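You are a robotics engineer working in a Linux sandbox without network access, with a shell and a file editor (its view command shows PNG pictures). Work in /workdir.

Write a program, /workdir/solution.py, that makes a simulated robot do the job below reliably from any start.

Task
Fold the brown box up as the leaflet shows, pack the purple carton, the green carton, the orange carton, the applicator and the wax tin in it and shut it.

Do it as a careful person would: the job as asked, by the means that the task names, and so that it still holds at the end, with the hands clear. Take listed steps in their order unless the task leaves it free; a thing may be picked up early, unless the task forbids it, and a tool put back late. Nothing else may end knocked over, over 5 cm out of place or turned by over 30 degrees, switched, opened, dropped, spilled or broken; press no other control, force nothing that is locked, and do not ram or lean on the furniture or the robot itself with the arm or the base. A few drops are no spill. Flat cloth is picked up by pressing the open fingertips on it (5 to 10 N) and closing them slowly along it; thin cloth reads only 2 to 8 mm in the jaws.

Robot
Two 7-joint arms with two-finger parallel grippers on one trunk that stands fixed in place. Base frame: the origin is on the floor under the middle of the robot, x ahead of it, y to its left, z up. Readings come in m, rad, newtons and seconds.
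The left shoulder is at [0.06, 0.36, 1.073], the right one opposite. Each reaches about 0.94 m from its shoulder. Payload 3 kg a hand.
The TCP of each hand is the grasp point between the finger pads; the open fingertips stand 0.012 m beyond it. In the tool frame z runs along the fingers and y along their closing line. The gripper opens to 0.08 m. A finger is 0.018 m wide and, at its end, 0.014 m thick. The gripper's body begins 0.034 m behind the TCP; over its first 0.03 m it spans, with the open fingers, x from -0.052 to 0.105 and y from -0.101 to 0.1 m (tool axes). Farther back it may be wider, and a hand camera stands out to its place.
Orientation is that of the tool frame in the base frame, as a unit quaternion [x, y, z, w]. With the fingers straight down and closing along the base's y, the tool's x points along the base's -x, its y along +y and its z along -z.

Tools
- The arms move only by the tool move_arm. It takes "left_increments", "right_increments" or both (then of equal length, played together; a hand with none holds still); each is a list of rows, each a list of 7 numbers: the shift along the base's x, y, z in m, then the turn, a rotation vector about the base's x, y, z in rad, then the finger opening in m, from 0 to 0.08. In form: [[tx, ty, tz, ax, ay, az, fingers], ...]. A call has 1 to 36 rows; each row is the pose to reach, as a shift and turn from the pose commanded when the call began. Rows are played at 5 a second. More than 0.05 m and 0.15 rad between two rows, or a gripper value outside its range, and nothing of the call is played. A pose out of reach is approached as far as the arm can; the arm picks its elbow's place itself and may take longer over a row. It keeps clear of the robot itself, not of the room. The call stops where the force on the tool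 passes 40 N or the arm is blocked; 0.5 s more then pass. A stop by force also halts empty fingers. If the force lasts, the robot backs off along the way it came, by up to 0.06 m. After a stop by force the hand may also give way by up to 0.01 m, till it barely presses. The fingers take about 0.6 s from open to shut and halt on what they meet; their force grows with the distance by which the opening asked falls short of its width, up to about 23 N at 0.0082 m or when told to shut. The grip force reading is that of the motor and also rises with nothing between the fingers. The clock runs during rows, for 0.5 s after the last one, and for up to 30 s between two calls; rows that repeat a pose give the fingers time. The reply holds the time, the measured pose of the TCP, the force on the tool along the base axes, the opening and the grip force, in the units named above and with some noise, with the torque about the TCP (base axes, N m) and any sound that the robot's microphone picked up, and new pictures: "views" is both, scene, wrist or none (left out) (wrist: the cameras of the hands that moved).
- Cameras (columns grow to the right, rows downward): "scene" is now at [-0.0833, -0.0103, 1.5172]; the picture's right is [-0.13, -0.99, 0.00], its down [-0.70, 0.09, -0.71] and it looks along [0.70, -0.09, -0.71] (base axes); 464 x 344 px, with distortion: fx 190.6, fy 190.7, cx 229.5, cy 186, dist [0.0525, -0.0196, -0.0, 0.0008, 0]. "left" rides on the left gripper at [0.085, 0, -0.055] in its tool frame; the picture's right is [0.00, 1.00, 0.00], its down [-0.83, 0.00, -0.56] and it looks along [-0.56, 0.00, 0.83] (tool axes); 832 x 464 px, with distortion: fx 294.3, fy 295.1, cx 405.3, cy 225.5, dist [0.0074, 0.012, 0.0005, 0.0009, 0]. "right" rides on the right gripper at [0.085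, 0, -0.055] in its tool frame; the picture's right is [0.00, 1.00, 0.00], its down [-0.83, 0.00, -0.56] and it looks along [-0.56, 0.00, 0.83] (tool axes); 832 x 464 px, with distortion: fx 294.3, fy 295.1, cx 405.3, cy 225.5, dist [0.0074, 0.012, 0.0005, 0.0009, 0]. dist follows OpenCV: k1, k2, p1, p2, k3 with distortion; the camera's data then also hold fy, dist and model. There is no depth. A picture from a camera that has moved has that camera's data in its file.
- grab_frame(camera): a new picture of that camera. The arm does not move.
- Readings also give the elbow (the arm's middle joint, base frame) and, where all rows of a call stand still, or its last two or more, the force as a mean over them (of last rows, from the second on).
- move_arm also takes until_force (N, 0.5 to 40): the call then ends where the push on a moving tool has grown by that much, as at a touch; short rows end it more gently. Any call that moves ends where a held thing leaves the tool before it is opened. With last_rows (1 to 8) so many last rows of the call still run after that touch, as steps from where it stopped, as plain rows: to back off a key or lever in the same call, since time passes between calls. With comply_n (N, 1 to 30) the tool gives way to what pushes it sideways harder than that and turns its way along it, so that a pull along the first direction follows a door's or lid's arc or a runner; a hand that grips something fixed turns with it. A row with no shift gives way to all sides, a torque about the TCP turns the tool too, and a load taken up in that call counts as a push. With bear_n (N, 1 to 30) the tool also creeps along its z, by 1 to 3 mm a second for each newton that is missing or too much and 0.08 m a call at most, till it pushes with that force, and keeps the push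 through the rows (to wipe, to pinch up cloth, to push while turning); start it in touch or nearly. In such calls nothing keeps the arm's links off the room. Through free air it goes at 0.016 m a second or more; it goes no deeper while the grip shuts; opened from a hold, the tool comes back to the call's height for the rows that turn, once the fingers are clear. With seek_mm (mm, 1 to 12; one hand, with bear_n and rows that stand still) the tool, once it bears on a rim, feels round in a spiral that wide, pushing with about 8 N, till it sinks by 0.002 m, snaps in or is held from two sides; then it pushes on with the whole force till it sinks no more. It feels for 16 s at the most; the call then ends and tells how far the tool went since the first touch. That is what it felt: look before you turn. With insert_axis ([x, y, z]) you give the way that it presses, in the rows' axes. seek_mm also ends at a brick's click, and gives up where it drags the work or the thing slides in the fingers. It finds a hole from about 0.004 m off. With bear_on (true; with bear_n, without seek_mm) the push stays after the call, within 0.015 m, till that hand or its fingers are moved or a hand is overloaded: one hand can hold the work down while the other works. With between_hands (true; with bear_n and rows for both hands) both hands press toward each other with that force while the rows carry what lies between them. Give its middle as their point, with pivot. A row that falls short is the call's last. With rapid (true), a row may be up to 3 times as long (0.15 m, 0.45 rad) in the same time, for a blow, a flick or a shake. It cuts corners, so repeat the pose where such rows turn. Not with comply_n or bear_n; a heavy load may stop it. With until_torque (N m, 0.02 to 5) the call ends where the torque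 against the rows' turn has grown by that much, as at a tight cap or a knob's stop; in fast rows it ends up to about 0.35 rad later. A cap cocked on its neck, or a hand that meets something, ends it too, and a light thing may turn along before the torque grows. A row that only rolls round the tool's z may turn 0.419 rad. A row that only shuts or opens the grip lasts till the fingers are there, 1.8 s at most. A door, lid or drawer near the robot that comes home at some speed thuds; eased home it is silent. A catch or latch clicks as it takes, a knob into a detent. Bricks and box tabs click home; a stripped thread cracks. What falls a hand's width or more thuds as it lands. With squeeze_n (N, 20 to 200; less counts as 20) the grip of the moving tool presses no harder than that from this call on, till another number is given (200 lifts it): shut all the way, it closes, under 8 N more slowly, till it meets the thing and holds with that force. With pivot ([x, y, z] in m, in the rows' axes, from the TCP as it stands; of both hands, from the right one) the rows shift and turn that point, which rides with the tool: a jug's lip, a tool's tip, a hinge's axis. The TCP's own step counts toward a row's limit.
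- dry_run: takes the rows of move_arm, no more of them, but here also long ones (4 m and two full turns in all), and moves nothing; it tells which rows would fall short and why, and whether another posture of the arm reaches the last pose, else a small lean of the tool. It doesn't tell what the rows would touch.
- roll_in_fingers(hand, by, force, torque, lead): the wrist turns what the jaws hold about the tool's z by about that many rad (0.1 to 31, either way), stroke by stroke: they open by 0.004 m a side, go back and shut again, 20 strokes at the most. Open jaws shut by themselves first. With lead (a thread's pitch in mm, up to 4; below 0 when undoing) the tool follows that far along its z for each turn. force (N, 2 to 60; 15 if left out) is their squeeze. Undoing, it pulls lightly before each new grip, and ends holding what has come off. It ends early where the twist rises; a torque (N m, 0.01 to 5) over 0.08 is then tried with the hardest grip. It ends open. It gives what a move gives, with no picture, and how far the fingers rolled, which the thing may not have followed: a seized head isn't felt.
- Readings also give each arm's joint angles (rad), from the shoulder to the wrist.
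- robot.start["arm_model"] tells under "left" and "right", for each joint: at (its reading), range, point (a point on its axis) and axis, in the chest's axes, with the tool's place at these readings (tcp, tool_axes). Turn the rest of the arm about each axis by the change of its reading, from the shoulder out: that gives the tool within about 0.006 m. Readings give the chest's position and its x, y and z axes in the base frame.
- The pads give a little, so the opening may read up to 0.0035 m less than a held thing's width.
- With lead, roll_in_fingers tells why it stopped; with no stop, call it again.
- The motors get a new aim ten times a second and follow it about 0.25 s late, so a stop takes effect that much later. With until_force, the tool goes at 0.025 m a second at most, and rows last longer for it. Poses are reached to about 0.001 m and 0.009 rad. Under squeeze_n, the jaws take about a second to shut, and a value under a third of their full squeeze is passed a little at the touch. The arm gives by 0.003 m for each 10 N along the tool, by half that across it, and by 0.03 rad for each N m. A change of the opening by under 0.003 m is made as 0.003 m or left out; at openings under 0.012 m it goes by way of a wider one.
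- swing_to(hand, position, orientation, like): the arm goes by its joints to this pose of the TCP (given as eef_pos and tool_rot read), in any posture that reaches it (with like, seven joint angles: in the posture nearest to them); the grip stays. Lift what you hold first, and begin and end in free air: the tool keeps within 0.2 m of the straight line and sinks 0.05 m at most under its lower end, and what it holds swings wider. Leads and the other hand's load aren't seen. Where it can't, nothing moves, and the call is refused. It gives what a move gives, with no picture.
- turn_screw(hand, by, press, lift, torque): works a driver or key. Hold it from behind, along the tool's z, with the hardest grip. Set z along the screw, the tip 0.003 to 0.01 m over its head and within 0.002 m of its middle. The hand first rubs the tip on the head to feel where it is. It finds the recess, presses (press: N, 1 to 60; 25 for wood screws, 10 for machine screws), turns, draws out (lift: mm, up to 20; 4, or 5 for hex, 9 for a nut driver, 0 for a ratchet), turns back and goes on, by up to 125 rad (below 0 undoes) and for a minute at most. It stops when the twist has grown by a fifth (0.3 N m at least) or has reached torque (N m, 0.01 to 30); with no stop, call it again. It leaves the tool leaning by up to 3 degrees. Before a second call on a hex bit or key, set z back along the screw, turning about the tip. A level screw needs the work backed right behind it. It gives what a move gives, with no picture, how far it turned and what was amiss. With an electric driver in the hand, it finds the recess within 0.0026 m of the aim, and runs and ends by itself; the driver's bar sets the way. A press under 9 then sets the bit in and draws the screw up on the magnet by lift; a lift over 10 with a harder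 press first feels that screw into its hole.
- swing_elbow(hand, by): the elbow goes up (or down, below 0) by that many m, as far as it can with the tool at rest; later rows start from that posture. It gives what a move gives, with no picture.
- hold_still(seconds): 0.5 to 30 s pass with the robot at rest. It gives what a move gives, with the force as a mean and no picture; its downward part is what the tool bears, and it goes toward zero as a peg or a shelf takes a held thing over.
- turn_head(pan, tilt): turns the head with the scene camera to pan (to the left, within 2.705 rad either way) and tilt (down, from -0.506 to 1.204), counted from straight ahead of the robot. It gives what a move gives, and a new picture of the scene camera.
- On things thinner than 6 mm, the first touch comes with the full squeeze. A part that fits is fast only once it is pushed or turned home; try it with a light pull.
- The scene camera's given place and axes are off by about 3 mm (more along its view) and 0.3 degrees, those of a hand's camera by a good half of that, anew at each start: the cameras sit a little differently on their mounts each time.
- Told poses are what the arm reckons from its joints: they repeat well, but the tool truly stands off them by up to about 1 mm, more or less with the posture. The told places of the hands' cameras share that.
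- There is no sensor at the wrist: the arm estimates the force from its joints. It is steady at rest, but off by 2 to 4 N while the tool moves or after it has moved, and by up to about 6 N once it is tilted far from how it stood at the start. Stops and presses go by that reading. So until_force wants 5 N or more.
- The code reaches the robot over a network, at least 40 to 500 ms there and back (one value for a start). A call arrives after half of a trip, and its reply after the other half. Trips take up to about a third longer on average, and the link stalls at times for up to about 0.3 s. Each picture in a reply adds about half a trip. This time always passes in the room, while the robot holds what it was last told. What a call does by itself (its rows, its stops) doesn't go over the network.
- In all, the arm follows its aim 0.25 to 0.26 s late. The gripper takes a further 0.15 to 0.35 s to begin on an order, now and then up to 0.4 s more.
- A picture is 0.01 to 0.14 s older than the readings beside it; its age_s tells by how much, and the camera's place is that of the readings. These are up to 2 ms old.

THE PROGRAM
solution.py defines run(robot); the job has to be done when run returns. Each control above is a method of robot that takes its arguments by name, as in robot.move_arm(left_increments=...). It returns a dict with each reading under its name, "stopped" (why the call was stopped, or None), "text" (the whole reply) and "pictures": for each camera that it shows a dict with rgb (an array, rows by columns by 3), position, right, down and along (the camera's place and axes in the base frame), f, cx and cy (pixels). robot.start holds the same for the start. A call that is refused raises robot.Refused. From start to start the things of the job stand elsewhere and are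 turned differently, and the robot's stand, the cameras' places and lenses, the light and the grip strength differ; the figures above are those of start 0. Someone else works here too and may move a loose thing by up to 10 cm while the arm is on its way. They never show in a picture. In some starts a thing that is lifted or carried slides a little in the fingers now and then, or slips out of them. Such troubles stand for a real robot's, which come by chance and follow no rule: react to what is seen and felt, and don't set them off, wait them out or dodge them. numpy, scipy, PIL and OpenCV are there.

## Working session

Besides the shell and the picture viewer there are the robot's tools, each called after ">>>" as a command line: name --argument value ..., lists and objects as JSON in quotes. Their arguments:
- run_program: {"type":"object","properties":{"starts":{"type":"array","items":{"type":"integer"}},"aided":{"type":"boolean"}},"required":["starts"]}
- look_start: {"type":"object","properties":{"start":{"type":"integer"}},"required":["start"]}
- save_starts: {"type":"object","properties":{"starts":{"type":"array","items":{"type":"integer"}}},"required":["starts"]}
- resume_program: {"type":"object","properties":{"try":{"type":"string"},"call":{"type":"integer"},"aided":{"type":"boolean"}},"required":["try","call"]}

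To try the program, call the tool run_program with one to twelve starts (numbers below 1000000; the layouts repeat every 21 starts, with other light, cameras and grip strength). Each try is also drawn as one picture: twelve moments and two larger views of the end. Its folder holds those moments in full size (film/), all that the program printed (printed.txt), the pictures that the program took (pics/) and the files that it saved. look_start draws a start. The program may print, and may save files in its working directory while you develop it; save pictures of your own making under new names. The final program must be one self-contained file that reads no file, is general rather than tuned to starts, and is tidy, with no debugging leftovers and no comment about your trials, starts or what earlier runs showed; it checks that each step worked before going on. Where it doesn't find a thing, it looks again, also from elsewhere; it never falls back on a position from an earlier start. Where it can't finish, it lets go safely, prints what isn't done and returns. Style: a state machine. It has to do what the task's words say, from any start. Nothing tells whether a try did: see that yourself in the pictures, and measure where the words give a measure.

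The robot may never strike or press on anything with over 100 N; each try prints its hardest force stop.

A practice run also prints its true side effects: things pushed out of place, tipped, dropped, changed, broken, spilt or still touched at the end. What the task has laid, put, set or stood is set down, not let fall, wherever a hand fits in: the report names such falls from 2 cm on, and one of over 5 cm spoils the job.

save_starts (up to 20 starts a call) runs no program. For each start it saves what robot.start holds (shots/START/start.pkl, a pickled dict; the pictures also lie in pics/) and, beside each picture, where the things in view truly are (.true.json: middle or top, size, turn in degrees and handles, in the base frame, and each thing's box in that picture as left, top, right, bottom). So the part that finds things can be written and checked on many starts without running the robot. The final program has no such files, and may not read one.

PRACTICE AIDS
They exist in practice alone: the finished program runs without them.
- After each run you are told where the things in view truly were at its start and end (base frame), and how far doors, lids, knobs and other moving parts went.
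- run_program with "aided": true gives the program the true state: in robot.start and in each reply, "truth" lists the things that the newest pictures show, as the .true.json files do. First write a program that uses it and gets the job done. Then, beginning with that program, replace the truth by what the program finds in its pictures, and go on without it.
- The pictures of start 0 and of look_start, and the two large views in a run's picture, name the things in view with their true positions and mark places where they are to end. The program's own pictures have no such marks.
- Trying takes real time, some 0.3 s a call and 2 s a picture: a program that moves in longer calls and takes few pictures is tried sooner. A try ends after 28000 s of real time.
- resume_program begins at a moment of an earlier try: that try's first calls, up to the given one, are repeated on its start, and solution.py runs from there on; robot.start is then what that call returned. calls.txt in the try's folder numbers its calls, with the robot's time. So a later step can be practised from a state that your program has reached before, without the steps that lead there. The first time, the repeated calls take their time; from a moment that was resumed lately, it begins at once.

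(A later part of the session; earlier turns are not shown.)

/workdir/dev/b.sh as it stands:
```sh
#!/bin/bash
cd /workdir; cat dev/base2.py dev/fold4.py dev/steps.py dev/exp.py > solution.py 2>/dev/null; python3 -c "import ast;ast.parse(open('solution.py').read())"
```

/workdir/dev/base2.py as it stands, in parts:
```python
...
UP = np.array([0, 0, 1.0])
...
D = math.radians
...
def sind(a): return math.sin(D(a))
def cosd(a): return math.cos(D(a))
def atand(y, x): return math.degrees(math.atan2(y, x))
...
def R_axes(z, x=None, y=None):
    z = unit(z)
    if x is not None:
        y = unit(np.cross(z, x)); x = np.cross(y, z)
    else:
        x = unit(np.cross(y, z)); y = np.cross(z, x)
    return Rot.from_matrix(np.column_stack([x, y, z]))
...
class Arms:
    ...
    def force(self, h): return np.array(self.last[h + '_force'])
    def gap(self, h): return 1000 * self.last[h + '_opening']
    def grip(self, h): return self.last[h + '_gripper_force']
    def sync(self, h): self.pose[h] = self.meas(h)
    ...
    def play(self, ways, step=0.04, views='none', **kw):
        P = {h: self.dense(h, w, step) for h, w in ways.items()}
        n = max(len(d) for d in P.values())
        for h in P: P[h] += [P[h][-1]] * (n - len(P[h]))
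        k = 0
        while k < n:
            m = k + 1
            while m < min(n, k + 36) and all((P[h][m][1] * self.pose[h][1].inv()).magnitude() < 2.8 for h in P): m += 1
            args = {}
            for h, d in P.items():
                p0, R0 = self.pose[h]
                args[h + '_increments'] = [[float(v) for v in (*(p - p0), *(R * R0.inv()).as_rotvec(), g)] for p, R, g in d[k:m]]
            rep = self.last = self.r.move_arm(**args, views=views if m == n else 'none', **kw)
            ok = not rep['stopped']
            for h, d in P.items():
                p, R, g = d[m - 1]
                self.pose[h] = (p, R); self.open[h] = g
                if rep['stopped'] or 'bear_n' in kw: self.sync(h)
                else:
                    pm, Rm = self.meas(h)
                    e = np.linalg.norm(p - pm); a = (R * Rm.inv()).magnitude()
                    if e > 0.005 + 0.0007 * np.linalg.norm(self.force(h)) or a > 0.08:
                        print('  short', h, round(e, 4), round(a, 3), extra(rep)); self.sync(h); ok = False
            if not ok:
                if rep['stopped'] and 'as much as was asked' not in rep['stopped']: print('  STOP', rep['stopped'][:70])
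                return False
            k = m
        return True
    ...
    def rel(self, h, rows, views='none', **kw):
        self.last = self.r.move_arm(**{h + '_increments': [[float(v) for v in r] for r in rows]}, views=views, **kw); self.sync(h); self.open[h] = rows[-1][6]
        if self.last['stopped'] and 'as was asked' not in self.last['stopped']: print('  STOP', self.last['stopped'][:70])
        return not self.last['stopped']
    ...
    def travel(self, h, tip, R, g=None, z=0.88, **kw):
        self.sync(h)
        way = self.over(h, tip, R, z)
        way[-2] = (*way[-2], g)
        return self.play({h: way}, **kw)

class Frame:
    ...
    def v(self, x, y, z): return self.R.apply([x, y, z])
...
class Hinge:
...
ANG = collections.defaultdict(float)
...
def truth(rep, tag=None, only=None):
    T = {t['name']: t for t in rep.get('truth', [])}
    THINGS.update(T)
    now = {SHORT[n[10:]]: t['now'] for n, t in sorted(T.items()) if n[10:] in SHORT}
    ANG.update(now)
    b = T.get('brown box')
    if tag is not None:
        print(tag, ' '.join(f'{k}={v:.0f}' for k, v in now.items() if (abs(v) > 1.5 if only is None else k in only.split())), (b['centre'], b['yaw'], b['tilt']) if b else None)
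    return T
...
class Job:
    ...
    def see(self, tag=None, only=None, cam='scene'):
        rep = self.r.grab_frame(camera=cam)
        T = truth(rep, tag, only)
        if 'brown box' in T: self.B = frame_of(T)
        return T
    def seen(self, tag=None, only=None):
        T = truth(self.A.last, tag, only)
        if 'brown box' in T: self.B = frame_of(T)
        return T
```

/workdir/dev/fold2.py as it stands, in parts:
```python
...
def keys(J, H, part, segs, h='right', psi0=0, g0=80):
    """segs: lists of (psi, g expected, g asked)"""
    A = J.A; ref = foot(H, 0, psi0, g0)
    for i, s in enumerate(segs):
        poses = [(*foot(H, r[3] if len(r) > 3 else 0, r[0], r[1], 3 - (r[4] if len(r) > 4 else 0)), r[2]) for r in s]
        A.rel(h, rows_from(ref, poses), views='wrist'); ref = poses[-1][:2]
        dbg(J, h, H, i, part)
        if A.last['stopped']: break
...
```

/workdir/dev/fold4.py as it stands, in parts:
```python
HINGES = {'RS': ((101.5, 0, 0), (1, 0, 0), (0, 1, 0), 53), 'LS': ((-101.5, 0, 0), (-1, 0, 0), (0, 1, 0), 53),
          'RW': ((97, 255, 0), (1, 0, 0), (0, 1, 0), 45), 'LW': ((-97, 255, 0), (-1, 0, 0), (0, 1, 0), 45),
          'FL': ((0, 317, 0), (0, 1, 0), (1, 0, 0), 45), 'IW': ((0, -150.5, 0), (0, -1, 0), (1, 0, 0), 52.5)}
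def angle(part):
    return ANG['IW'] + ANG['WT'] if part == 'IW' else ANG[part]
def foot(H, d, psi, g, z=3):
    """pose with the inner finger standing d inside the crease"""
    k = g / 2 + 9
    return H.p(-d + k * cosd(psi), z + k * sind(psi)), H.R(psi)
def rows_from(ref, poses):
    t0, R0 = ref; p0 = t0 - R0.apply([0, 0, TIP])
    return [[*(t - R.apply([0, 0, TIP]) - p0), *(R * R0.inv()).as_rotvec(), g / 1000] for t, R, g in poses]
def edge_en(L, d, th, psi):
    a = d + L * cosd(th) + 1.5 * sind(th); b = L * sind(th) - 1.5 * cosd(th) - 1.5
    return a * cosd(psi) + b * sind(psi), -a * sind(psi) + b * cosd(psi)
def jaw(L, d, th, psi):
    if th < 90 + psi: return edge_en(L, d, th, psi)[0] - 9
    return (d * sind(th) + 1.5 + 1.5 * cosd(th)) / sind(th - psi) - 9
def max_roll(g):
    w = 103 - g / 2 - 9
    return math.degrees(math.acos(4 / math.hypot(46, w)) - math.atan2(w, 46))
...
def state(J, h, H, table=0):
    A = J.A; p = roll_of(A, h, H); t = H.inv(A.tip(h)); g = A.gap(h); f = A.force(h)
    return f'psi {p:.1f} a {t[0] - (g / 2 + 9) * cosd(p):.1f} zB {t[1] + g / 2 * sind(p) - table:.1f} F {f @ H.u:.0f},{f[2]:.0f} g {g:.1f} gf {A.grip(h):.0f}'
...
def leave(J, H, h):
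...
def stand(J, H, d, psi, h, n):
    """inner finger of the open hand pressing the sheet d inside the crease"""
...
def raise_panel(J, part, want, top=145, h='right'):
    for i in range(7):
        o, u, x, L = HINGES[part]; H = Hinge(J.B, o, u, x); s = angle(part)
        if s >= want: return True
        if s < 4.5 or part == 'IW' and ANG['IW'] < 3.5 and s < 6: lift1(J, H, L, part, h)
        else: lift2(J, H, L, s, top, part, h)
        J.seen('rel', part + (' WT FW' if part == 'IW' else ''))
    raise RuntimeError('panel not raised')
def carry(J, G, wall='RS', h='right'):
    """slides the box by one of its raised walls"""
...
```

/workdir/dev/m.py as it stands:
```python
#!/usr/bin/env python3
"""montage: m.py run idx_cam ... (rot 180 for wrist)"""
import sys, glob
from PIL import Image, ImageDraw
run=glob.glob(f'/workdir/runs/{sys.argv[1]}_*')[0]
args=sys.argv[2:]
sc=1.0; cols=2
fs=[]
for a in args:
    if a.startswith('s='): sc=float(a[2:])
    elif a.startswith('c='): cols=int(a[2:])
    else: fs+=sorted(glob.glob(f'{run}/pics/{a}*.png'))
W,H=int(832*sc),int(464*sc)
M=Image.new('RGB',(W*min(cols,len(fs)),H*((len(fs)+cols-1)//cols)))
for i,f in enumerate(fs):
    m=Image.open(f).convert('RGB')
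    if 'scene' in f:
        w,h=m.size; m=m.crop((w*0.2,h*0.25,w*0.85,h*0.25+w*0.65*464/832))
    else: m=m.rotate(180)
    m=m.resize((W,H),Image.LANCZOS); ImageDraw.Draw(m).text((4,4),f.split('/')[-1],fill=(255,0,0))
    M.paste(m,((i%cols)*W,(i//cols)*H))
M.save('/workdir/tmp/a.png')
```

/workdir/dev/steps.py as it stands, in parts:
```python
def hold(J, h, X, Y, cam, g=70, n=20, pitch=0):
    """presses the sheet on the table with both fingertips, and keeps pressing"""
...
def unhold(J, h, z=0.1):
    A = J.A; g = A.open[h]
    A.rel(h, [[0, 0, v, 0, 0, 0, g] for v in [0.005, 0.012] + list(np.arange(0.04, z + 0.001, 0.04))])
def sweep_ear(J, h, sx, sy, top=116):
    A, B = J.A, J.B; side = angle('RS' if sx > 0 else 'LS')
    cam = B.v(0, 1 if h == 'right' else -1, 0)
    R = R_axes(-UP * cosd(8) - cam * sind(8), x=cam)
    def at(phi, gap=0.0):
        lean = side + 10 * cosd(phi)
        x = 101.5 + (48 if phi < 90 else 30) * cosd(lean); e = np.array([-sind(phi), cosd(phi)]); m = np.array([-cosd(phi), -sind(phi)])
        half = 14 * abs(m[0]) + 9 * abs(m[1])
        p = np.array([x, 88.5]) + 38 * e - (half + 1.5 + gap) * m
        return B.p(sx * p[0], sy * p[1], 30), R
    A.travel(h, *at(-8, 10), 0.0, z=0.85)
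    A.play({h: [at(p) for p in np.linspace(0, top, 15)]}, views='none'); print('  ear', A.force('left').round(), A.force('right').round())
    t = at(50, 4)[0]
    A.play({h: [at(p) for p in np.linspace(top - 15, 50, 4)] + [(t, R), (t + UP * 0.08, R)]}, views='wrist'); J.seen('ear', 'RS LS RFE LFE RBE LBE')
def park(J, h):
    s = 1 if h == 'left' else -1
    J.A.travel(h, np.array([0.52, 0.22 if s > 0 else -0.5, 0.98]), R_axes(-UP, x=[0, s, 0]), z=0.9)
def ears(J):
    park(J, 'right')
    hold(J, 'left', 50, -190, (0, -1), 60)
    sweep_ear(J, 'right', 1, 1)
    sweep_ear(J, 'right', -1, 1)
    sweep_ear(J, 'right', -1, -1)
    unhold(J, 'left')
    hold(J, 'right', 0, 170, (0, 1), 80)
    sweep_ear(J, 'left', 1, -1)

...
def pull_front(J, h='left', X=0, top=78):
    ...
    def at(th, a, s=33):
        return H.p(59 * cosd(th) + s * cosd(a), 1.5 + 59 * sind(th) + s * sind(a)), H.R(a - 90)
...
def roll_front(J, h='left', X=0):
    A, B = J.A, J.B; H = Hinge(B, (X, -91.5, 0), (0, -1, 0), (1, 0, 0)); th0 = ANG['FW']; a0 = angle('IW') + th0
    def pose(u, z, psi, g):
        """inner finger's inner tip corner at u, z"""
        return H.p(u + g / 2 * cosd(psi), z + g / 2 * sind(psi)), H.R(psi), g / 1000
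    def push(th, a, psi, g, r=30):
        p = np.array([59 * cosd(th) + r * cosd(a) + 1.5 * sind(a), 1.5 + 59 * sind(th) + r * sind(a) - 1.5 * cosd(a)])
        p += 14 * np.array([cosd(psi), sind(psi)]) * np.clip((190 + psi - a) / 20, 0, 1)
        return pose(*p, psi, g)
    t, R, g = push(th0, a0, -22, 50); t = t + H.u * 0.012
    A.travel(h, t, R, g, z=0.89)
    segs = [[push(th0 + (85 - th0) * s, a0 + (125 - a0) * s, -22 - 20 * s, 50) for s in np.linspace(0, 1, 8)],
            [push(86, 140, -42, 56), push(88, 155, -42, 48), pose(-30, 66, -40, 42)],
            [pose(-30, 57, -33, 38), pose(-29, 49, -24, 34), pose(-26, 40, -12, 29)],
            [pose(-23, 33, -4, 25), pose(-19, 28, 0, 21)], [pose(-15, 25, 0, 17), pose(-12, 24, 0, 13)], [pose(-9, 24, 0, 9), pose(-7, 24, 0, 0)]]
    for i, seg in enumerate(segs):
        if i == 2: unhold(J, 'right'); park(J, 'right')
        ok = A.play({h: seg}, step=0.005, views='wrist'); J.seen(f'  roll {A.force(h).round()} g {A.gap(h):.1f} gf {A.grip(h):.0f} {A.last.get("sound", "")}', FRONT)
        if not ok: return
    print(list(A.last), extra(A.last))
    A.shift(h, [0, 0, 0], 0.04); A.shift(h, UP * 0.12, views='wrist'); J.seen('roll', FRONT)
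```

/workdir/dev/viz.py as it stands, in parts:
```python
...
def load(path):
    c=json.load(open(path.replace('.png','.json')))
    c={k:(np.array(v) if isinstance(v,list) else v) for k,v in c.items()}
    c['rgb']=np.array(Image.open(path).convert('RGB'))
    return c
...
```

>>> run_program --starts '[0]' --aided true

```text
start 0: the program ran to its end; ended at 369 s after 140 calls; force stops 2, the hardest at 44 N; side effects: care box inner is still touched; picture: runs/038_start0/film.png
truly, at the start (base frame, m): brown box middle [0.702, -0.223, 0.741], turned 176.0 degrees; purple carton middle [0.873, 0.088, 0.757], turned 68.0 degrees; brown box inside top [0.702, -0.224, 0.743], turned 176.0 degrees; green carton middle [0.813, 0.113, 0.753], turned 68.0 degrees; orange carton middle [0.753, 0.137, 0.754], turned 68.0 degrees; applicator middle [0.699, 0.16, 0.755], turned 68.0 degrees; wax tin middle [0.639, 0.184, 0.754], turned 68.0 degrees; brown box right side middle [0.574, -0.214, 0.741], turned to 0.0 degrees (shut 90.0, open 0.0); brown box right front ear middle [0.583, -0.096, 0.741], turned to -0.0 degrees (shut 90.0, open 0.0); brown box right back ear middle [0.566, -0.331, 0.741], turned to 0.0 degrees (shut 90.0, open 0.0); brown box front wall middle [0.711, -0.105, 0.741], turned to -0.0 degrees (shut 90.0, open 0.0); brown box back wall middle [0.694, -0.341, 0.741], turned to -0.0 degrees (shut 90.0, open 0.0); blue goods tray middle [0.757, 0.136, 0.744], turned 68.0 degrees; brown box wall top middle [0.713, -0.075, 0.741], turned to -0.0 degrees (shut 90.0, open 0.0); brown box right lid wing middle [0.568, -0.448, 0.741], turned to 0.0 degrees (shut 90.0, open 0.0); brown box inner wall middle [0.715, -0.046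, 0.741], turned to -0.0 degrees (shut 90.0, open 0.0)
truly, at the end (base frame, m): brown box middle [0.62, -0.281, 0.741], turned 179.0 degrees; purple carton middle [0.873, 0.088, 0.757], turned 68.0 degrees; brown box inside top [0.62, -0.283, 0.743], turned 179.0 degrees; green carton middle [0.813, 0.113, 0.753], turned 68.0 degrees; applicator middle [0.699, 0.16, 0.755], turned 68.0 degrees; wax tin middle [0.639, 0.184, 0.754], turned 68.0 degrees; brown box inner wall middle [0.622, -0.223, 0.804], turned to 62.7 degrees (shut 90.0, open 0.0); brown box wall top middle [0.622, -0.196, 0.798], turned to 13.9 degrees (shut 90.0, open 0.0); brown box front wall middle [0.622, -0.192, 0.768], turned to 96.1 degrees (shut 90.0, open 0.0); brown box left front ear middle [0.706, -0.208, 0.774], turned to 116.7 degrees (shut 90.0, open 0.0); brown box right front ear middle [0.538, -0.204, 0.774], turned to 116.5 degrees (shut 90.0, open 0.0); brown box left side middle [0.729, -0.283, 0.767], turned to 73.6 degrees (shut 90.0, open 0.0); brown box right side middle [0.512, -0.279, 0.767], turned to 73.7 degrees (shut 90.0, open 0.0); brown box left back ear middle [0.703, -0.384, 0.774], turned to 62.5 degrees (shut 90.0, open 0.0); brown box right back ear middle [0.534, -0.382, 0.774], turned to 61.1 degrees (shut 90.0, open 0.0); brown box back wall middle [0.618, -0.399, 0.742], turned to 0.0 degrees (shut 90.0, open 0.0)
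truly, parts that move: brown box right side turns from 90 (shut) to 0 (open) degrees: 0 at the start, 0 to 138.1 on the way, 73.7 at the end; brown box right front ear turns from 90 (shut) to 0 (open) degrees: -0 at the start, -6.3 to 125.1 on the way, 116.5 at the end; brown box right back ear turns from 90 (shut) to 0 (open) degrees: 0 at the start, -6.3 to 122.4 on the way, 61.1 at the end; brown box front wall turns from 90 (shut) to 0 (open) degrees: -0 at the start, -0.1 to 98 on the way, 96.1 at the end; brown box back wall turns from 90 (shut) to 0 (open) degrees: -0 at the start, -0.2 to 0.1 on the way, 0 at the end; brown box wall top turns from 90 (shut) to 0 (open) degrees: -0 at the start, -1.2 to 22.6 on the way, 13.9 at the end; brown box right lid wing turns from 90 (shut) to 0 (open) degrees: 0 at the start, 0 to 0.2 on the way, 0.2 at the end; brown box inner wall turns from 90 (shut) to 0 (open) degrees: -0 at the start, -0.3 to 80 on the way, 62.7 at the end
 g 46.7 gf 0
rel LS=5 ([0.664, -0.22, 0.741], -179.0, 0)
  l2 LS d=36 n=4 plan 60 th 58 psi 31.9 a -38.7 zB 44.7 F -1,19 g 67.5 gf 0
rel LS=26 ([0.657, -0.221, 0.741], -179.0, 0)
  l2 LS d=41 n=20 plan 145 th 137 psi 25.2 a -39.9 zB 17.2 F 2,22 g 19.4 gf 3
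rel LS=74 ([0.65, -0.222, 0.741], -178.0, 0)
carry LS=74 RS=72 ([0.631, -0.221, 0.741], 180.0, 0)
  hold left 16 [-3.  6. 20.] [  50.1 -190.3    2.6]
  ear [-1.  3. 19.] [-1. -2.  3.]
ear LFE=-1 RBE=62 RFE=-1 RS=70 ([0.633, -0.221, 0.742], -180.0, 0)
  ear [-0.  2. 19.] [-1. -3.  2.]
ear LBE=63 LFE=-1 LS=72 RFE=-1 ([0.631, -0.221, 0.742], 180.0, 0)
  ear [-1.  2. 21.] [-1. -0.  3.]
ear LBE=63 LFE=64 LS=73 RFE=-1 RS=70 ([0.627, -0.224, 0.742], 179.0, 0)
  hold right 21 [-3. -1. 20.] [  0.3 170.3   3.1]
  ear [1. 2. 1.] [ 0. -1. 20.]
ear LBE=63 RBE=62 RFE=64 ([0.627, -0.223, 0.742], 179.0, 0)
  l1 IW th 0 psi 29.7 a -2.1 zB 26.5 F 2,19 g 38.1 gf 0
rel FW=-0 IW=-0 WT=0 ([0.625, -0.229, 0.742], 179.0, 0)
  l1 IW th 1 psi 30.7 a -1.2 zB 28.0 F 1,17 g 38.6 gf 0
rel FW=-0 IW=0 WT=1 ([0.624, -0.235, 0.742], 179.0, 0)
  l1 IW th 33 psi 30.3 a -3.6 zB 30.3 F -0,20 g 42.9 gf 6
  STOP stopped in row 2 (right hand): the held thing left the tool; the comma
rel FW=-0 IW=4 WT=0 ([0.623, -0.24, 0.742], 179.0, 0)
  l2 IW d=37 n=3 plan 59 th 58 psi 32.1 a -37.7 zB 45.1 F 2,22 g 67.8 gf 2
rel FW=-0 IW=12 WT=6 ([0.622, -0.246, 0.742], 179.0, 0)
  l2 IW d=38 n=13 plan 72 th 72 psi 30.6 a -40.6 zB 40.7 F -0,26 g 63.5 gf 1
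rel FW=0 IW=24 WT=7 ([0.621, -0.251, 0.742], 179.0, 0)
  STOP stopped in row 23 (right hand): the force on the tool passed its limit
  l2 IW d=42 n=22 plan 138 th 94 psi 29.3 a -39.2 zB 23.1 F 1,6 g 26.5 gf 1
rel FW=1 IW=49 WT=10 ([0.62, -0.277, 0.742], 179.0, 0)
  hold right 25 [-0. -2. 23.] [ 0.8 25.2  5.2]
  gap 2.7
  pull [ 1.  3. -3.] FW=76 IW=10 LFE=83 LS=66 RFE=83 RS=65 WT=5 ([0.62, -0.277, 0.741], 179.0, 0)
pull FW=36 IW=29 LFE=64 LS=66 RS=65 WT=6 ([0.62, -0.277, 0.741], 179.0, 0)
  roll [-1.  3.  0.] g 49.7 gf 0  FW=67 IW=59 LFE=78 LS=65 RFE=78 RS=64 WT=14 ([0.62, -0.277, 0.741], 179.0, 0)
  roll [0. 2. 8.] g 43.2 gf 4  FW=88 IW=62 LFE=106 LS=67 RFE=106 RS=67 WT=13 ([0.62, -0.277, 0.741], 179.0, 0)
  roll [-2. -8. 29.] g 32.1 gf 8  FW=98 IW=64 LFE=124 LS=72 RFE=124 RS=72 WT=12 ([0.62, -0.277, 0.741], 179.0, 0)
  STOP stopped in row 3 (left hand): the force on the tool passed its limit a
  roll [ 3. -2.  6.] g 21.6 gf 1  FW=96 IW=63 LFE=116 LS=73 RFE=116 RS=74 WT=14 ([0.621, -0.279, 0.741], 179.0, 0)
```

```bash
cd /workdir; head -24 runs/038_start0/printed.txt | cut -c1-110; ls runs/038_start0/pics | grep left.png | tail -4 | tr '\n' ' '; python3 dev/m.py 038 $(ls runs/038_start0/pics | grep left.png | tail -4 | sed 's/.png//') s=0.75 c=2; python3 - <<'EOF'
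import json,glob,numpy as np
for f in sorted(glob.glob('/workdir/runs/038_start0/pics/*_left.json'))[-4:]:
    c=json.load(open(f)); p=np.array(c['position']); r=np.array(c['right']); d=np.array(c['down']); a=np.array(c['along'])
    z=0.83*a-0.56*d; x=-0.56*a-0.83*d; z/=np.linalg.norm(z); x/=np.linalg.norm(x)
    tip=p-0.085*x+0.067*z; print(f[-13:],(tip*1000).round(1),z.round(2))
EOF
```

```text
  l1 RS th 6 psi 32.8 a -12.3 zB 34.5 F 0,18 g 46.7 gf 0
rel RS=6 ([0.707, -0.224, 0.741], 176.0, 0)
  l2 RS d=36 n=5 plan 61 th 26 psi 32.2 a -38.9 zB 45.0 F -6,20 g 67.8 gf 0
rel RS=26 ([0.711, -0.224, 0.741], 175.0, 0)
  l2 RS d=41 n=20 plan 145 th 138 psi 25.1 a -42.3 zB 17.3 F 5,24 g 19.2 gf 3
rel RS=72 ([0.745, -0.23, 0.741], 173.0, 0)
carry RS=72 ([0.671, -0.219, 0.742], -180.0, 0)
  l1 LS th 5 psi 32.4 a -11.3 zB 34.2 F -4,17 g 46.7 gf 0
rel LS=5 ([0.664, -0.22, 0.741], -179.0, 0)
  l2 LS d=36 n=4 plan 60 th 58 psi 31.9 a -38.7 zB 44.7 F -1,19 g 67.5 gf 0
rel LS=26 ([0.657, -0.221, 0.741], -179.0, 0)
  l2 LS d=41 n=20 plan 145 th 137 psi 25.2 a -39.9 zB 17.2 F 2,22 g 19.4 gf 3
rel LS=74 ([0.65, -0.222, 0.741], -178.0, 0)
carry LS=74 RS=72 ([0.631, -0.221, 0.741], 180.0, 0)
  hold left 16 [-3.  6. 20.] [  50.1 -190.3    2.6]
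  ear [-1.  3. 19.] [-1. -2.  3.]
ear LFE=-1 RBE=62 RFE=-1 RS=70 ([0.633, -0.221, 0.742], -180.0, 0)
  ear [-0.  2. 19.] [-1. -3.  2.]
ear LBE=63 LFE=-1 LS=72 RFE=-1 ([0.631, -0.221, 0.742], 180.0, 0)
  ear [-1.  2. 21.] [-1. -0.  3.]
ear LBE=63 LFE=64 LS=73 RFE=-1 RS=70 ([0.627, -0.224, 0.742], 179.0, 0)
  hold right 21 [-3. -1. 20.] [  0.3 170.3   3.1]
  ear [1. 2. 1.] [ 0. -1. 20.]
ear LBE=63 RBE=62 RFE=64 ([0.627, -0.223, 0.742], 179.0, 0)
168_left.png 169_left.png 173_left.png 174_left.png 168_left.json [ 623.2 -167.   800.8] [-0.02 -0.67 -0.74]
169_left.json [ 623.4 -199.3  797.9] [-0.01 -0.64 -0.77]
173_left.json [ 623.6 -207.3  800.3] [ 0.01 -0.25 -0.97]
174_left.json [ 625.2 -210.5  804.8] [ 0.   -0.11 -0.99]
```

View /workdir/tmp/a.png

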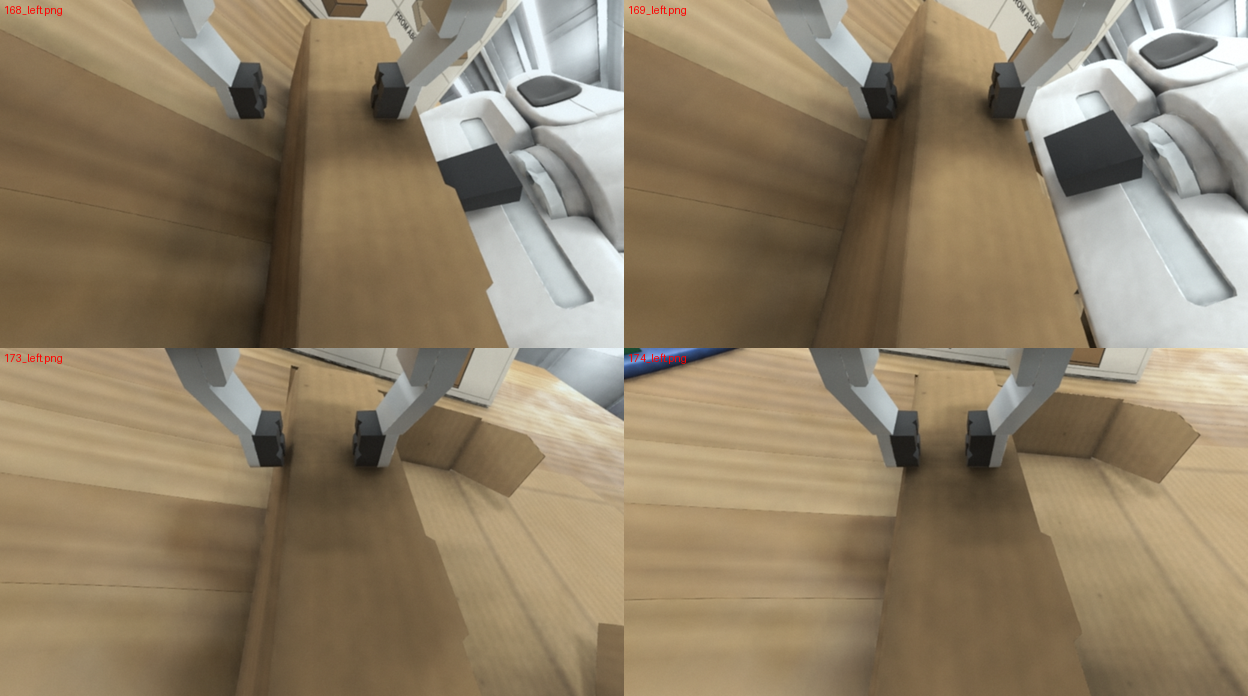

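```bash
cd /workdir
python3 - <<'EOF'
s=open('dev/base2.py').read()
s=s.replace("(b['centre'], b['yaw'], b['tilt']) if b else None)","(*b['centre'][:2], b['yaw'], b['tilt']) if b else None, f\"t={rep.get('time_s', 0):.0f}\")")
open('dev/base2.py','w').write(s)
s=open('dev/fold4.py').read()
s+='''def flatten(J, part, top, h='right', r=40, n=18, split=1):
    """the outer fingertip pushes a standing panel over and down while the inner finger holds the sheet"""
    A = J.A; o, u, x, L = HINGES[part]; H = Hinge(J.B, o, u, x); s = angle(part)
    for psi0 in np.arange(24, 0, -1.0):
        d = 89 / cosd(psi0) - (L * cosd(s) + 1.5 * sind(s)) - (L * sind(s) - 3) * math.tan(D(psi0))
        if edge_en(L, d, s, psi0)[1] > 20: break
    rows = []; g = 80; psi = psi0; th = s
    while th < 90 + psi:
        g -= 3.05; psi = min(psi + 2, max_roll(g - 2) - 1)
        while jaw(L, d, th, psi) > g and th < top: th += 0.25
        rows.append((psi, g - 1, g - 2))
    r = (g + 9) * sind(psi) / sind(th); ga = rows[-1][2]; k = len(rows)
    while th < top:
        th = min(top, th + 4)
        a, b = d + r * cosd(th) + 1.5 * sind(th), r * sind(th) - 1.5 * cosd(th) - 1.5
        psi = atand(b, a); g = math.hypot(a, b) - 9
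        if g - 2 <= ga - 3.05: ga = g - 2
        rows.append((psi, g, ga))
    print(f'  flatten d={d:.0f} psi0={psi0} r={r:.0f} rows {k}/{len(rows)}')
    if stand(J, H, d, psi0, h, n):
        ref = foot(H, 0, psi0, 80)
        cuts = [0] + [len(rows) - 2 * i for i in range(split - 1, 0, -1)] + [len(rows)]
        for a, b in zip(cuts, cuts[1:]):
            poses = [(*foot(H, 0, p, ge), ga) for p, ge, ga in rows[a:b]]
            ok = A.rel(h, rows_from(ref, poses), views='wrist'); ref = poses[-1][:2]
            truth(A.last); print(f'  fl {part} th {angle(part):.0f} ears {ANG["RFE"]:.0f} {ANG["LFE"]:.0f}', state(J, h, H))
            if not ok: break
    leave(J, H, h); J.seen('rel', part + ' RFE RBE LFE LBE')
'''
open('dev/fold4.py','w').write(s)
EOF
cat > dev/exp.py <<'EOF'

def run(robot):
    J = Job(robot); A = J.A; J.zt = 0.85; J.verbose = False
    J.see('start')
    flatten(J, 'RS', 175, split=6)
EOF
dev/b.sh; python3 - <<'EOF'
import re
L=[l.split() for l in open('/workdir/runs/038_start0/calls.txt')]
print([(l[0],l[1]) for l in L[20:42]])
EOF
ls runs/038_start0/pics | grep png | head -14 | tr '\n' ' '
```

```text
[('21', '63.3'), ('22', '64.6'), ('23', '66.8'), ('24', '68.2'), ('25', '70.7'), ('26', '73.6'), ('27', '76.1'), ('28', '77.7'), ('29', '80.2'), ('30', '81.5'), ('31', '87.7'), ('32', '91.3'), ('33', '92.6'), ('34', '95.5'), ('35', '97.2'), ('36', '99.4'), ('37', '102.0'), ('38', '103.3'), ('39', '112.1'), ('40', '113.4'), ('41', '115.8'), ('42', '117.5')]
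000_left.png 000_right.png 000_scene.png 008_right.png 010_right.png 016_right.png 019_right.png 024_right.png 027_right.png 033_right.png 044_right.png 046_right.png 053_right.png 056_right.png 
```

```bash
cd /workdir; cat > dev/c.py <<'EOF'
#!/usr/bin/env python3
"""c.py RUN t0 t1 -> calls with end time and duration"""
import sys,glob
run=glob.glob(f'/workdir/runs/{sys.argv[1]}_*')[0]
L=[l.split() for l in open(run+'/calls.txt')]; p=0; out=[]
for l in L:
    t=float(l[1])
    if float(sys.argv[2])<=t<=float(sys.argv[3]): out.append(f"{l[0]}:{t:.0f}(+{t-p:.1f}{'' if l[3]=='move_arm' else ' '+l[3]})")
    p=t
print(' '.join(out))
EOF
python3 dev/c.py 038 0 90; python3 -c "
import json
for n in ('024','027','033'): print(json.load(open(f'/workdir/runs/038_start0/pics/{n}_right.json')).keys()); break"
```

```text
1:4(+3.9) 2:6(+2.1) 3:8(+1.5) 4:10(+2.4) 5:16(+6.2) 6:20(+3.5) 7:21(+1.3) 8:24(+2.8) 9:25(+1.7) 10:27(+2.0) 11:30(+2.6) 12:39(+9.3) 13:41(+1.4) 14:43(+2.3) 15:45(+1.8) 16:47(+2.1) 17:50(+2.6) 18:56(+6.6) 19:57(+1.3) 20:61(+3.2) 21:63(+2.7) 22:65(+1.3) 23:67(+2.2) 24:68(+1.4) 25:71(+2.5) 26:74(+2.9) 27:76(+2.5) 28:78(+1.6) 29:80(+2.5) 30:82(+1.3) 31:88(+6.2)
dict_keys(['position', 'right', 'down', 'along', 'f', 'cx', 'cy', 'fy', 'dist', 'model', 'age_s'])
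```

>>> resume_program --try "038_start0" --call 25 --aided true

```text
start 0: the program ran to its end; ended at 96 s after 13 calls; force stops 0; side effects: none; picture: runs/039_start0/film.png
truly, at the start (base frame, m): brown box middle [0.702, -0.223, 0.741], turned 176.0 degrees; purple carton middle [0.873, 0.088, 0.757], turned 68.0 degrees; brown box inside top [0.702, -0.224, 0.743], turned 176.0 degrees; green carton middle [0.813, 0.113, 0.753], turned 68.0 degrees; orange carton middle [0.753, 0.137, 0.754], turned 68.0 degrees; applicator middle [0.699, 0.16, 0.755], turned 68.0 degrees; wax tin middle [0.639, 0.184, 0.754], turned 68.0 degrees; brown box right side middle [0.574, -0.214, 0.741], turned to 0.0 degrees (shut 90.0, open 0.0); brown box right front ear middle [0.583, -0.096, 0.741], turned to -0.0 degrees (shut 90.0, open 0.0); brown box right back ear middle [0.566, -0.331, 0.741], turned to 0.0 degrees (shut 90.0, open 0.0); brown box front wall middle [0.711, -0.105, 0.741], turned to -0.0 degrees (shut 90.0, open 0.0); brown box back wall middle [0.694, -0.341, 0.741], turned to -0.0 degrees (shut 90.0, open 0.0); blue goods tray middle [0.757, 0.136, 0.744], turned 68.0 degrees; brown box wall top middle [0.713, -0.075, 0.741], turned to -0.0 degrees (shut 90.0, open 0.0); brown box right lid wing middle [0.568, -0.448, 0.741], turned to 0.0 degrees (shut 90.0, open 0.0); brown box inner wall middle [0.715, -0.046, 0.741], turned to -0.0 degrees (shut 90.0, open 0.0)
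truly, at the end (base frame, m): brown box middle [0.678, -0.22, 0.741], turned 179.0 degrees; purple carton middle [0.873, 0.088, 0.757], turned 68.0 degrees; brown box inside top [0.678, -0.221, 0.743], turned 179.0 degrees; green carton middle [0.813, 0.113, 0.753], turned 68.0 degrees; orange carton middle [0.753, 0.137, 0.754], turned 68.0 degrees; applicator middle [0.699, 0.16, 0.755], turned 68.0 degrees; wax tin middle [0.639, 0.184, 0.754], turned 68.0 degrees; brown box right side middle [0.577, -0.219, 0.768], turned to 89.6 degrees (shut 90.0, open 0.0); brown box right back ear middle [0.564, -0.334, 0.768], turned to -22.9 degrees (shut 90.0, open 0.0); brown box right front ear middle [0.566, -0.103, 0.768], turned to -22.7 degrees (shut 90.0, open 0.0); brown box back wall middle [0.677, -0.338, 0.742], turned to 0.0 degrees (shut 90.0, open 0.0); brown box front wall middle [0.68, -0.101, 0.742], turned to 0.2 degrees (shut 90.0, open 0.0); brown box wall top middle [0.68, -0.072, 0.742], turned to -0.0 degrees (shut 90.0, open 0.0); brown box inner wall middle [0.68, -0.042, 0.742], turned to -0.0 degrees (shut 90.0, open 0.0); brown box left side middle [0.807, -0.221, 0.742], turned to 0.1 degrees (shut 90.0, open 0.0); brown box right lid wing middle [0.558, -0.453, 0.742], turned to 0.1 degrees (shut 90.0, open 0.0)
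truly, parts that move: brown box right side turns from 90 (shut) to 0 (open) degrees: 0 at the start, 0 to 153.3 on the way, 89.6 at the end; brown box right front ear turns from 90 (shut) to 0 (open) degrees: -0 at the start, -47.1 to -0 on the way, -22.7 at the end; brown box right back ear turns from 90 (shut) to 0 (open) degrees: 0 at the start, -47.6 to 0 on the way, -22.9 at the end; brown box front wall turns from 90 (shut) to 0 (open) degrees: -0 at the start, -0 to 0.2 on the way, 0.2 at the end; brown box back wall turns from 90 (shut) to 0 (open) degrees: -0 at the start, -0.1 to 0.1 on the way, 0 at the end; brown box wall top turns from 90 (shut) to 0 (open) degrees: -0 at the start, -0 to -0 on the way, -0 at the end; brown box right lid wing turns from 90 (shut) to 0 (open) degrees: 0 at the start, 0 to 0.1 on the way, 0.1 at the end; brown box inner wall turns from 90 (shut) to 0 (open) degrees: -0 at the start, -0 to -0 on the way, -0 at the end
start RS=72 (0.671, -0.219, -180.0, 0) t=0
  flatten d=60 psi0=19.0 r=29 rows 12/26
  fl RS th 135 ears -2 0 psi 27.3 a -62.2 zB 24.3 F 1,18 g 33.5 gf 1
  fl RS th 140 ears -11 0 psi 25.2 a -62.1 zB 21.6 F 4,19 g 31.3 gf 4
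  fl RS th 145 ears -23 0 psi 22.7 a -62.5 zB 19.8 F 5,21 g 28.6 gf 5
  fl RS th 149 ears -28 0 psi 17.9 a -65.1 zB 18.3 F 4,26 g 29.4 gf 6
  fl RS th 151 ears -34 0 psi 11.6 a -63.5 zB 17.2 F 6,31 g 21.6 gf 7
  fl RS th 153 ears -44 0 psi 6.4 a -63.9 zB 15.9 F 6,33 g 20.8 gf 4
rel RBE=-23 RFE=-23 RS=90 (0.678, -0.22, 179.0, 0) t=96
```

```bash
cd /workdir
python3 - <<'EOF'
s=open('dev/steps.py').read()
s=s.replace("def sweep_ear(J, h, sx, sy, top=116):","def sweep_ear(J, h, sx, sy, top=148):")
s=s.replace("cosd(8) - cam * sind(8)","cosd(10) - cam * sind(10)")
s=s.replace("+ 38 * e","+ (38 + 8 * np.clip((phi - 40) / 50, 0, 1)) * e")
s=s.replace("A.travel(h, *at(-8, 10), 0.0, z=0.85)","A.travel(h, *at(-28, 10), 0.0, z=0.85)").replace("np.linspace(0, top, 15)","np.linspace(-20, top, 17)")
s=s.replace("t = at(50, 4)[0]","t = at(70, 4)[0]").replace("np.linspace(top - 15, 50, 4)","np.linspace(top - 15, 70, 4)")
s=s.replace("hold(J, 'left', 50, -190, (0, -1), 60)","hold(J, 'left', 54, -192, (0, -1), 60)")
s=s.replace("f'  roll {A.force(h).round()} g {A.gap(h):.1f} gf {A.grip(h):.0f} {A.last.get(\"sound\", \"\")}'","f'  roll {A.force(h).round()} g {A.gap(h):.1f} gf {A.grip(h):.0f}'")
open('dev/steps.py','w').write(s)
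EOF
cat > dev/exp.py <<'EOF'

def run(robot):
    J = Job(robot); A = J.A; J.zt = 0.85; J.verbose = False
    J.see('start')
    raise_panel(J, 'LS', 60, 134)
    flatten(J, 'LS', 170)
    carry(J, Frame([0.63, -0.22], math.pi))
    ears(J)
    unhold(J, 'right'); park(J, 'left')
    J.see('ears')
    raise_panel(J, 'IW', 50, 130)
    hold(J, 'right', 0, 25, (0, 1), 80, 22, 15)
    pull_front(J)
    roll_front(J)
EOF
dev/b.sh
```

```text
(no output)
```

>>> resume_program --try "039_start0" --call 38 --aided true

```text
start 0: the program ran to its end; ended at 418 s after 132 calls; force stops 4, the hardest at 49 N; side effects: care box front is still touched; care box inner is still touched; picture: runs/040_start0/film.png
truly, at the start (base frame, m): brown box middle [0.702, -0.223, 0.741], turned 176.0 degrees; purple carton middle [0.873, 0.088, 0.757], turned 68.0 degrees; brown box inside top [0.702, -0.224, 0.743], turned 176.0 degrees; green carton middle [0.813, 0.113, 0.753], turned 68.0 degrees; orange carton middle [0.753, 0.137, 0.754], turned 68.0 degrees; applicator middle [0.699, 0.16, 0.755], turned 68.0 degrees; wax tin middle [0.639, 0.184, 0.754], turned 68.0 degrees; brown box right side middle [0.574, -0.214, 0.741], turned to 0.0 degrees (shut 90.0, open 0.0); brown box right front ear middle [0.583, -0.096, 0.741], turned to -0.0 degrees (shut 90.0, open 0.0); brown box right back ear middle [0.566, -0.331, 0.741], turned to 0.0 degrees (shut 90.0, open 0.0); brown box front wall middle [0.711, -0.105, 0.741], turned to -0.0 degrees (shut 90.0, open 0.0); brown box back wall middle [0.694, -0.341, 0.741], turned to -0.0 degrees (shut 90.0, open 0.0); blue goods tray middle [0.757, 0.136, 0.744], turned 68.0 degrees; brown box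 wall top middle [0.713, -0.075, 0.741], turned to -0.0 degrees (shut 90.0, open 0.0); brown box right lid wing middle [0.568, -0.448, 0.741], turned to 0.0 degrees (shut 90.0, open 0.0); brown box inner wall middle [0.715, -0.046, 0.741], turned to -0.0 degrees (shut 90.0, open 0.0)
truly, at the end (base frame, m): brown box middle [0.609, -0.22, 0.742], turned -175.0 degrees; purple carton middle [0.873, 0.088, 0.757], turned 68.0 degrees; brown box inside top [0.609, -0.221, 0.743], turned -175.0 degrees; green carton middle [0.813, 0.113, 0.753], turned 68.0 degrees; orange carton middle [0.753, 0.137, 0.754], turned 68.0 degrees; applicator middle [0.699, 0.16, 0.755], turned 68.0 degrees; brown box inner wall middle [0.602, -0.143, 0.778], turned to 136.0 degrees (shut 90.0, open 0.0); brown box wall top middle [0.601, -0.13, 0.798], turned to 16.4 degrees (shut 90.0, open 0.0); brown box front wall middle [0.601, -0.129, 0.768], turned to 90.2 degrees (shut 90.0, open 0.0); brown box right front ear middle [0.529, -0.138, 0.768], turned to 89.8 degrees (shut 90.0, open 0.0); brown box left front ear middle [0.717, -0.092, 0.762], turned to -7.5 degrees (shut 90.0, open 0.0); brown box right side middle [0.508, -0.229, 0.768], turned to 89.8 degrees (shut 90.0, open 0.0); brown box left side middle [0.724, -0.21, 0.764], turned to 59.1 degrees (shut 90.0, open 0.0); brown box right back ear middle [0.545, -0.316, 0.768], turned to 85.1 degrees (shut 90.0, open 0.0); brown box back wall middle [0.62, -0.337, 0.741], turned to 0.1 degrees (shut 90.0, open 0.0); brown box left back ear middle [0.722, -0.324, 0.771], turned to 28.4 degrees (shut 90.0, open 0.0)
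truly, parts that move: brown box right side turns from 90 (shut) to 0 (open) degrees: 0 at the start, 0 to 153.3 on the way, 89.8 at the end; brown box right front ear turns from 90 (shut) to 0 (open) degrees: -0 at the start, -47.1 to 154.8 on the way, 89.8 at the end; brown box right back ear turns from 90 (shut) to 0 (open) degrees: 0 at the start, -22.9 to 166.5 on the way, 85.1 at the end; brown box front wall turns from 90 (shut) to 0 (open) degrees: -0 at the start, -0.5 to 90.2 on the way, 90.2 at the end; brown box back wall turns from 90 (shut) to 0 (open) degrees: -0 at the start, -0.6 to 0.4 on the way, 0.1 at the end; brown box wall top turns from 90 (shut) to 0 (open) degrees: -0 at the start, -2.3 to 18 on the way, 16.4 at the end; brown box right lid wing turns from 90 (shut) to 0 (open) degrees: 0 at the start, 0 to 0.2 on the way, 0.2 at the end; brown box inner wall turns from 90 (shut) to 0 (open) degrees: -0 at the start, -0 to 136 on the way, 136 at the end
arry LFE=-7 LS=83 RBE=-23 RFE=-23 RS=89 (0.63, -0.221, 180.0, 0) t=214
  hold left 16 [-0.  4. 21.] [  54.2 -192.4    2.7]
  ear [ 1.  1. 20.] [ 0. -1.  4.]
ear LFE=-7 RBE=86 RFE=-23 RS=77 (0.644, -0.216, -176.0, 0) t=235
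  STOP stopped in row 12 (left hand): the force on the tool passed its limit 
  ear [ 0. -0.  4.] [-0. -1.  3.]
ear LBE=29 LFE=-7 RFE=-23 (0.611, -0.176, -176.0, 0) t=243
  STOP stopped in row 9 (right hand): the force on the tool passed its limit 
  short right 0.1071 0.076 stops so far: 2, the hardest at 40 N
  ear [-1.  1.  1.] [10. -7. 27.]
  STOP stopped in row 2 (right hand): the force on the tool passed its limit 
ear LBE=29 LFE=-7 LS=83 RFE=-23 RS=77 (0.609, -0.176, -176.0, 0) t=250
  STOP stopped in row 4 (left hand): the force on the tool passed its limit a
  hold right 20 [-2. -2. 20.] [  0.7 170.3   3. ]
  ear [ 1.  1. -1.] [-1. -1. 20.]
ear LBE=29 RBE=86 RFE=80 (0.609, -0.176, -176.0, 0) t=269
ears LBE=29 LS=83 RBE=86 RS=81 (0.609, -0.176, -176.0, 0) t=0
  l1 IW th 34 psi 30.7 a -4.4 zB 30.5 F 3,18 g 43.2 gf 7
  STOP stopped in row 2 (right hand): the held thing left the tool; the comma
rel FW=0 IW=5 WT=-1 (0.609, -0.18, -176.0, 0) t=296
  l1 IW th 33 psi 29.6 a -1.9 zB 29.5 F 3,20 g 42.4 gf 5
  STOP stopped in row 2 (right hand): the held thing left the tool; the comma
rel FW=0 IW=6 WT=-1 (0.608, -0.183, -176.0, 0) t=320
  l2 IW d=37 n=3 plan 60 th 20 psi 32.3 a -37.0 zB 43.2 F -2,24 g 64.5 gf 0
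rel FW=-0 IW=16 WT=4 (0.606, -0.185, -175.0, 0) t=341
  l2 IW d=39 n=14 plan 74 th 64 psi 31.4 a -40.6 zB 43.6 F 3,26 g 67.5 gf 5
rel FW=-0 IW=27 WT=6 (0.608, -0.201, -175.0, 0) t=356
  l2 IW d=43 n=22 plan 130 th 143 psi 28.5 a -41.4 zB 18.3 F 5,20 g 20.8 gf 0
rel FW=-0 IW=64 WT=8 (0.608, -0.218, -175.0, 0) t=373
  hold right 23 [-2. -1. 23.] [ 0.1 25.   5.1]
  gap 2.7
  pull [ 0.  4. -5.] FW=75 IW=12 LS=69 RFE=86 RS=81 WT=4 (0.608, -0.218, -175.0, 0) t=394
pull FW=36 IW=35 LS=73 RFE=80 RS=81 WT=5 (0.608, -0.218, -175.0, 0) t=398
  roll [0. 1. 1.] g 49.7 gf 0 FW=58 IW=75 LFE=-14 LS=72 RFE=82 RS=81 WT=12 (0.608, -0.218, -175.0, 0) t=406
  roll [2. 4. 3.] g 42.7 gf 2 FW=85 IW=74 LFE=-10 LS=63 RFE=88 RS=81 WT=10 (0.609, -0.219, -175.0, 0) t=408
  roll [ 1. -1. 10.] g 29.7 gf 2 FW=82 IW=112 LFE=-8 LS=61 RFE=89 RS=90 WT=16 (0.609, -0.225, -175.0, 0) t=416
  STOP stopped in row 3 (left hand): the held thing left the tool; the comman
  roll [2. 1. 2.] g 20.3 gf 3 FW=90 IW=136 LFE=-8 LS=59 RFE=90 RS=90 WT=16 (0.609, -0.22, -175.0, 0) t=418
```

```bash
cd /workdir; head -12 runs/040_start0/printed.txt | cut -c1-120; python3 dev/c.py 040 205 222
python3 - <<'EOF'
s=open('dev/steps.py').read()
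old=s[s.index("def sweep_ear"):s.index("def park")]
new='''def sweep_ear(J, h, sx, sy, top=148, cam=1):
    A, B = J.A, J.B; side = angle('RS' if sx > 0 else 'LS'); ear = ANG[('R' if sx > 0 else 'L') + ('BE' if sy > 0 else 'FE')]
    R = R_axes(-UP, x=B.v(cam, 0, 0))
    def at(phi, gap=0.0):
        x = 101.5 + 15 * cosd(side + 6 * cosd(phi)); e = np.array([-sind(phi), cosd(phi)]); m = np.array([-cosd(phi), -sind(phi)])
        half = 9 * abs(m[0]) + (14 + 10 * abs(m[1]) ** 4) * abs(m[1])
        p = np.array([x, 88.5]) + 42 * e - (half + 1.5 + gap) * m
        return B.p(sx * p[0], sy * p[1], 14), R
    A.travel(h, *at(ear, 14), 0.0, z=0.85)
    A.play({h: [at(p) for p in np.linspace(ear, top, 17)]}, views='wrist'); J.seen(f"  ear {A.force('left').round()}", 'RS LS RFE LFE RBE LBE')
    t = at(0.6 * (top - 14) - 8, 4)[0]
    A.play({h: [at(p) for p in np.linspace(top - 15, 0.6 * (top - 14) - 8, 4)] + [(t, R), (t + UP * 0.09, R)]}, views='wrist'); J.seen('ear', 'RS LS RFE LFE RBE LBE')
'''
s=s.replace(old,new)
old=s[s.index("    hold(J, 'left', 54"):s.index("    unhold(J, 'left')")]
s=s.replace(old,'''    hold(J, 'left', 47, -152, (1, 0), 80, 22)
    sweep_ear(J, 'right', 1, 1, 125)
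    sweep_ear(J, 'right', -1, 1, 125)
    sweep_ear(J, 'right', -1, -1, cam=-1)
''')
open('dev/steps.py','w').write(s)
s=open('dev/base2.py').read()
s=s.replace("""            ok = not rep['stopped']
""","""            ok = not rep['stopped']
            if not ok and 'held thing' in rep['stopped']:
                print('  (', rep['stopped'][11:200], ')')
                for h, d in P.items(): self.sync(h)
                k = min(n - 1, k + int(rep['stopped'].split()[3].strip(':')) - 1); continue
""")
open('dev/base2.py','w').write(s)
s=open('dev/fold4.py').read()
s=s.replace("and ANG['IW'] < 3.5 and s < 6","and ANG['IW'] < 3.5 and s < 6").replace("if s < 4.5 or","if s < 3.8 or")
open('dev/fold4.py','w').write(s)
EOF
cat > dev/exp.py <<'EOF'

def run(robot):
    J = Job(robot); A = J.A; J.zt = 0.85; J.verbose = False
    J.see('start')
    ears(J)
    unhold(J, 'right'); park(J, 'left')
    J.see('ears')
    if min(ANG[e] for e in ('LFE', 'RFE', 'LS', 'RS')) < 72: return
    raise_panel(J, 'IW', 50, 130)
    hold(J, 'right', 0, 25, (0, 1), 80, 22, 15)
    pull_front(J)
    roll_front(J)
EOF
dev/b.sh
```

```text
start RBE=-23 RFE=-23 RS=90 (0.678, -0.22, 179.0, 0) t=0
  l1 LS th 3 psi 31.7 a -11.1 zB 33.0 F -5,18 g 46.4 gf 0
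rel LS=3 (0.669, -0.221, -180.0, 0) t=120
  l1 LS th 41 psi 31.3 a -10.8 zB 33.4 F 0,18 g 46.7 gf 4
rel LS=17 (0.656, -0.222, -179.0, 0) t=149
  l2 LS d=38 n=12 plan 70 th 70 psi 31.0 a -40.2 zB 41.3 F -1,21 g 63.7 gf 0
rel LS=34 (0.648, -0.223, -178.0, 0) t=165
  l2 LS d=43 n=23 plan 134 th 135 psi 28.1 a -42.9 zB 19.0 F 1,20 g 22.1 gf 3
rel LS=71 (0.63, -0.225, -177.0, 0) t=182
  flatten d=59 psi0=19.0 r=29 rows 12/25
  fl LS th 146 ears -23 -19 psi 11.8 a -58.0 zB 18.4 F 2,33 g 24.0 gf 5
  short right 0.0091 0.022 
85:208(+5.1) 86:209(+1.4) 87:210(+1.1) 88:212(+1.4) 89:214(+2.0) 90:217(+3.3) 91:221(+4.1)
```

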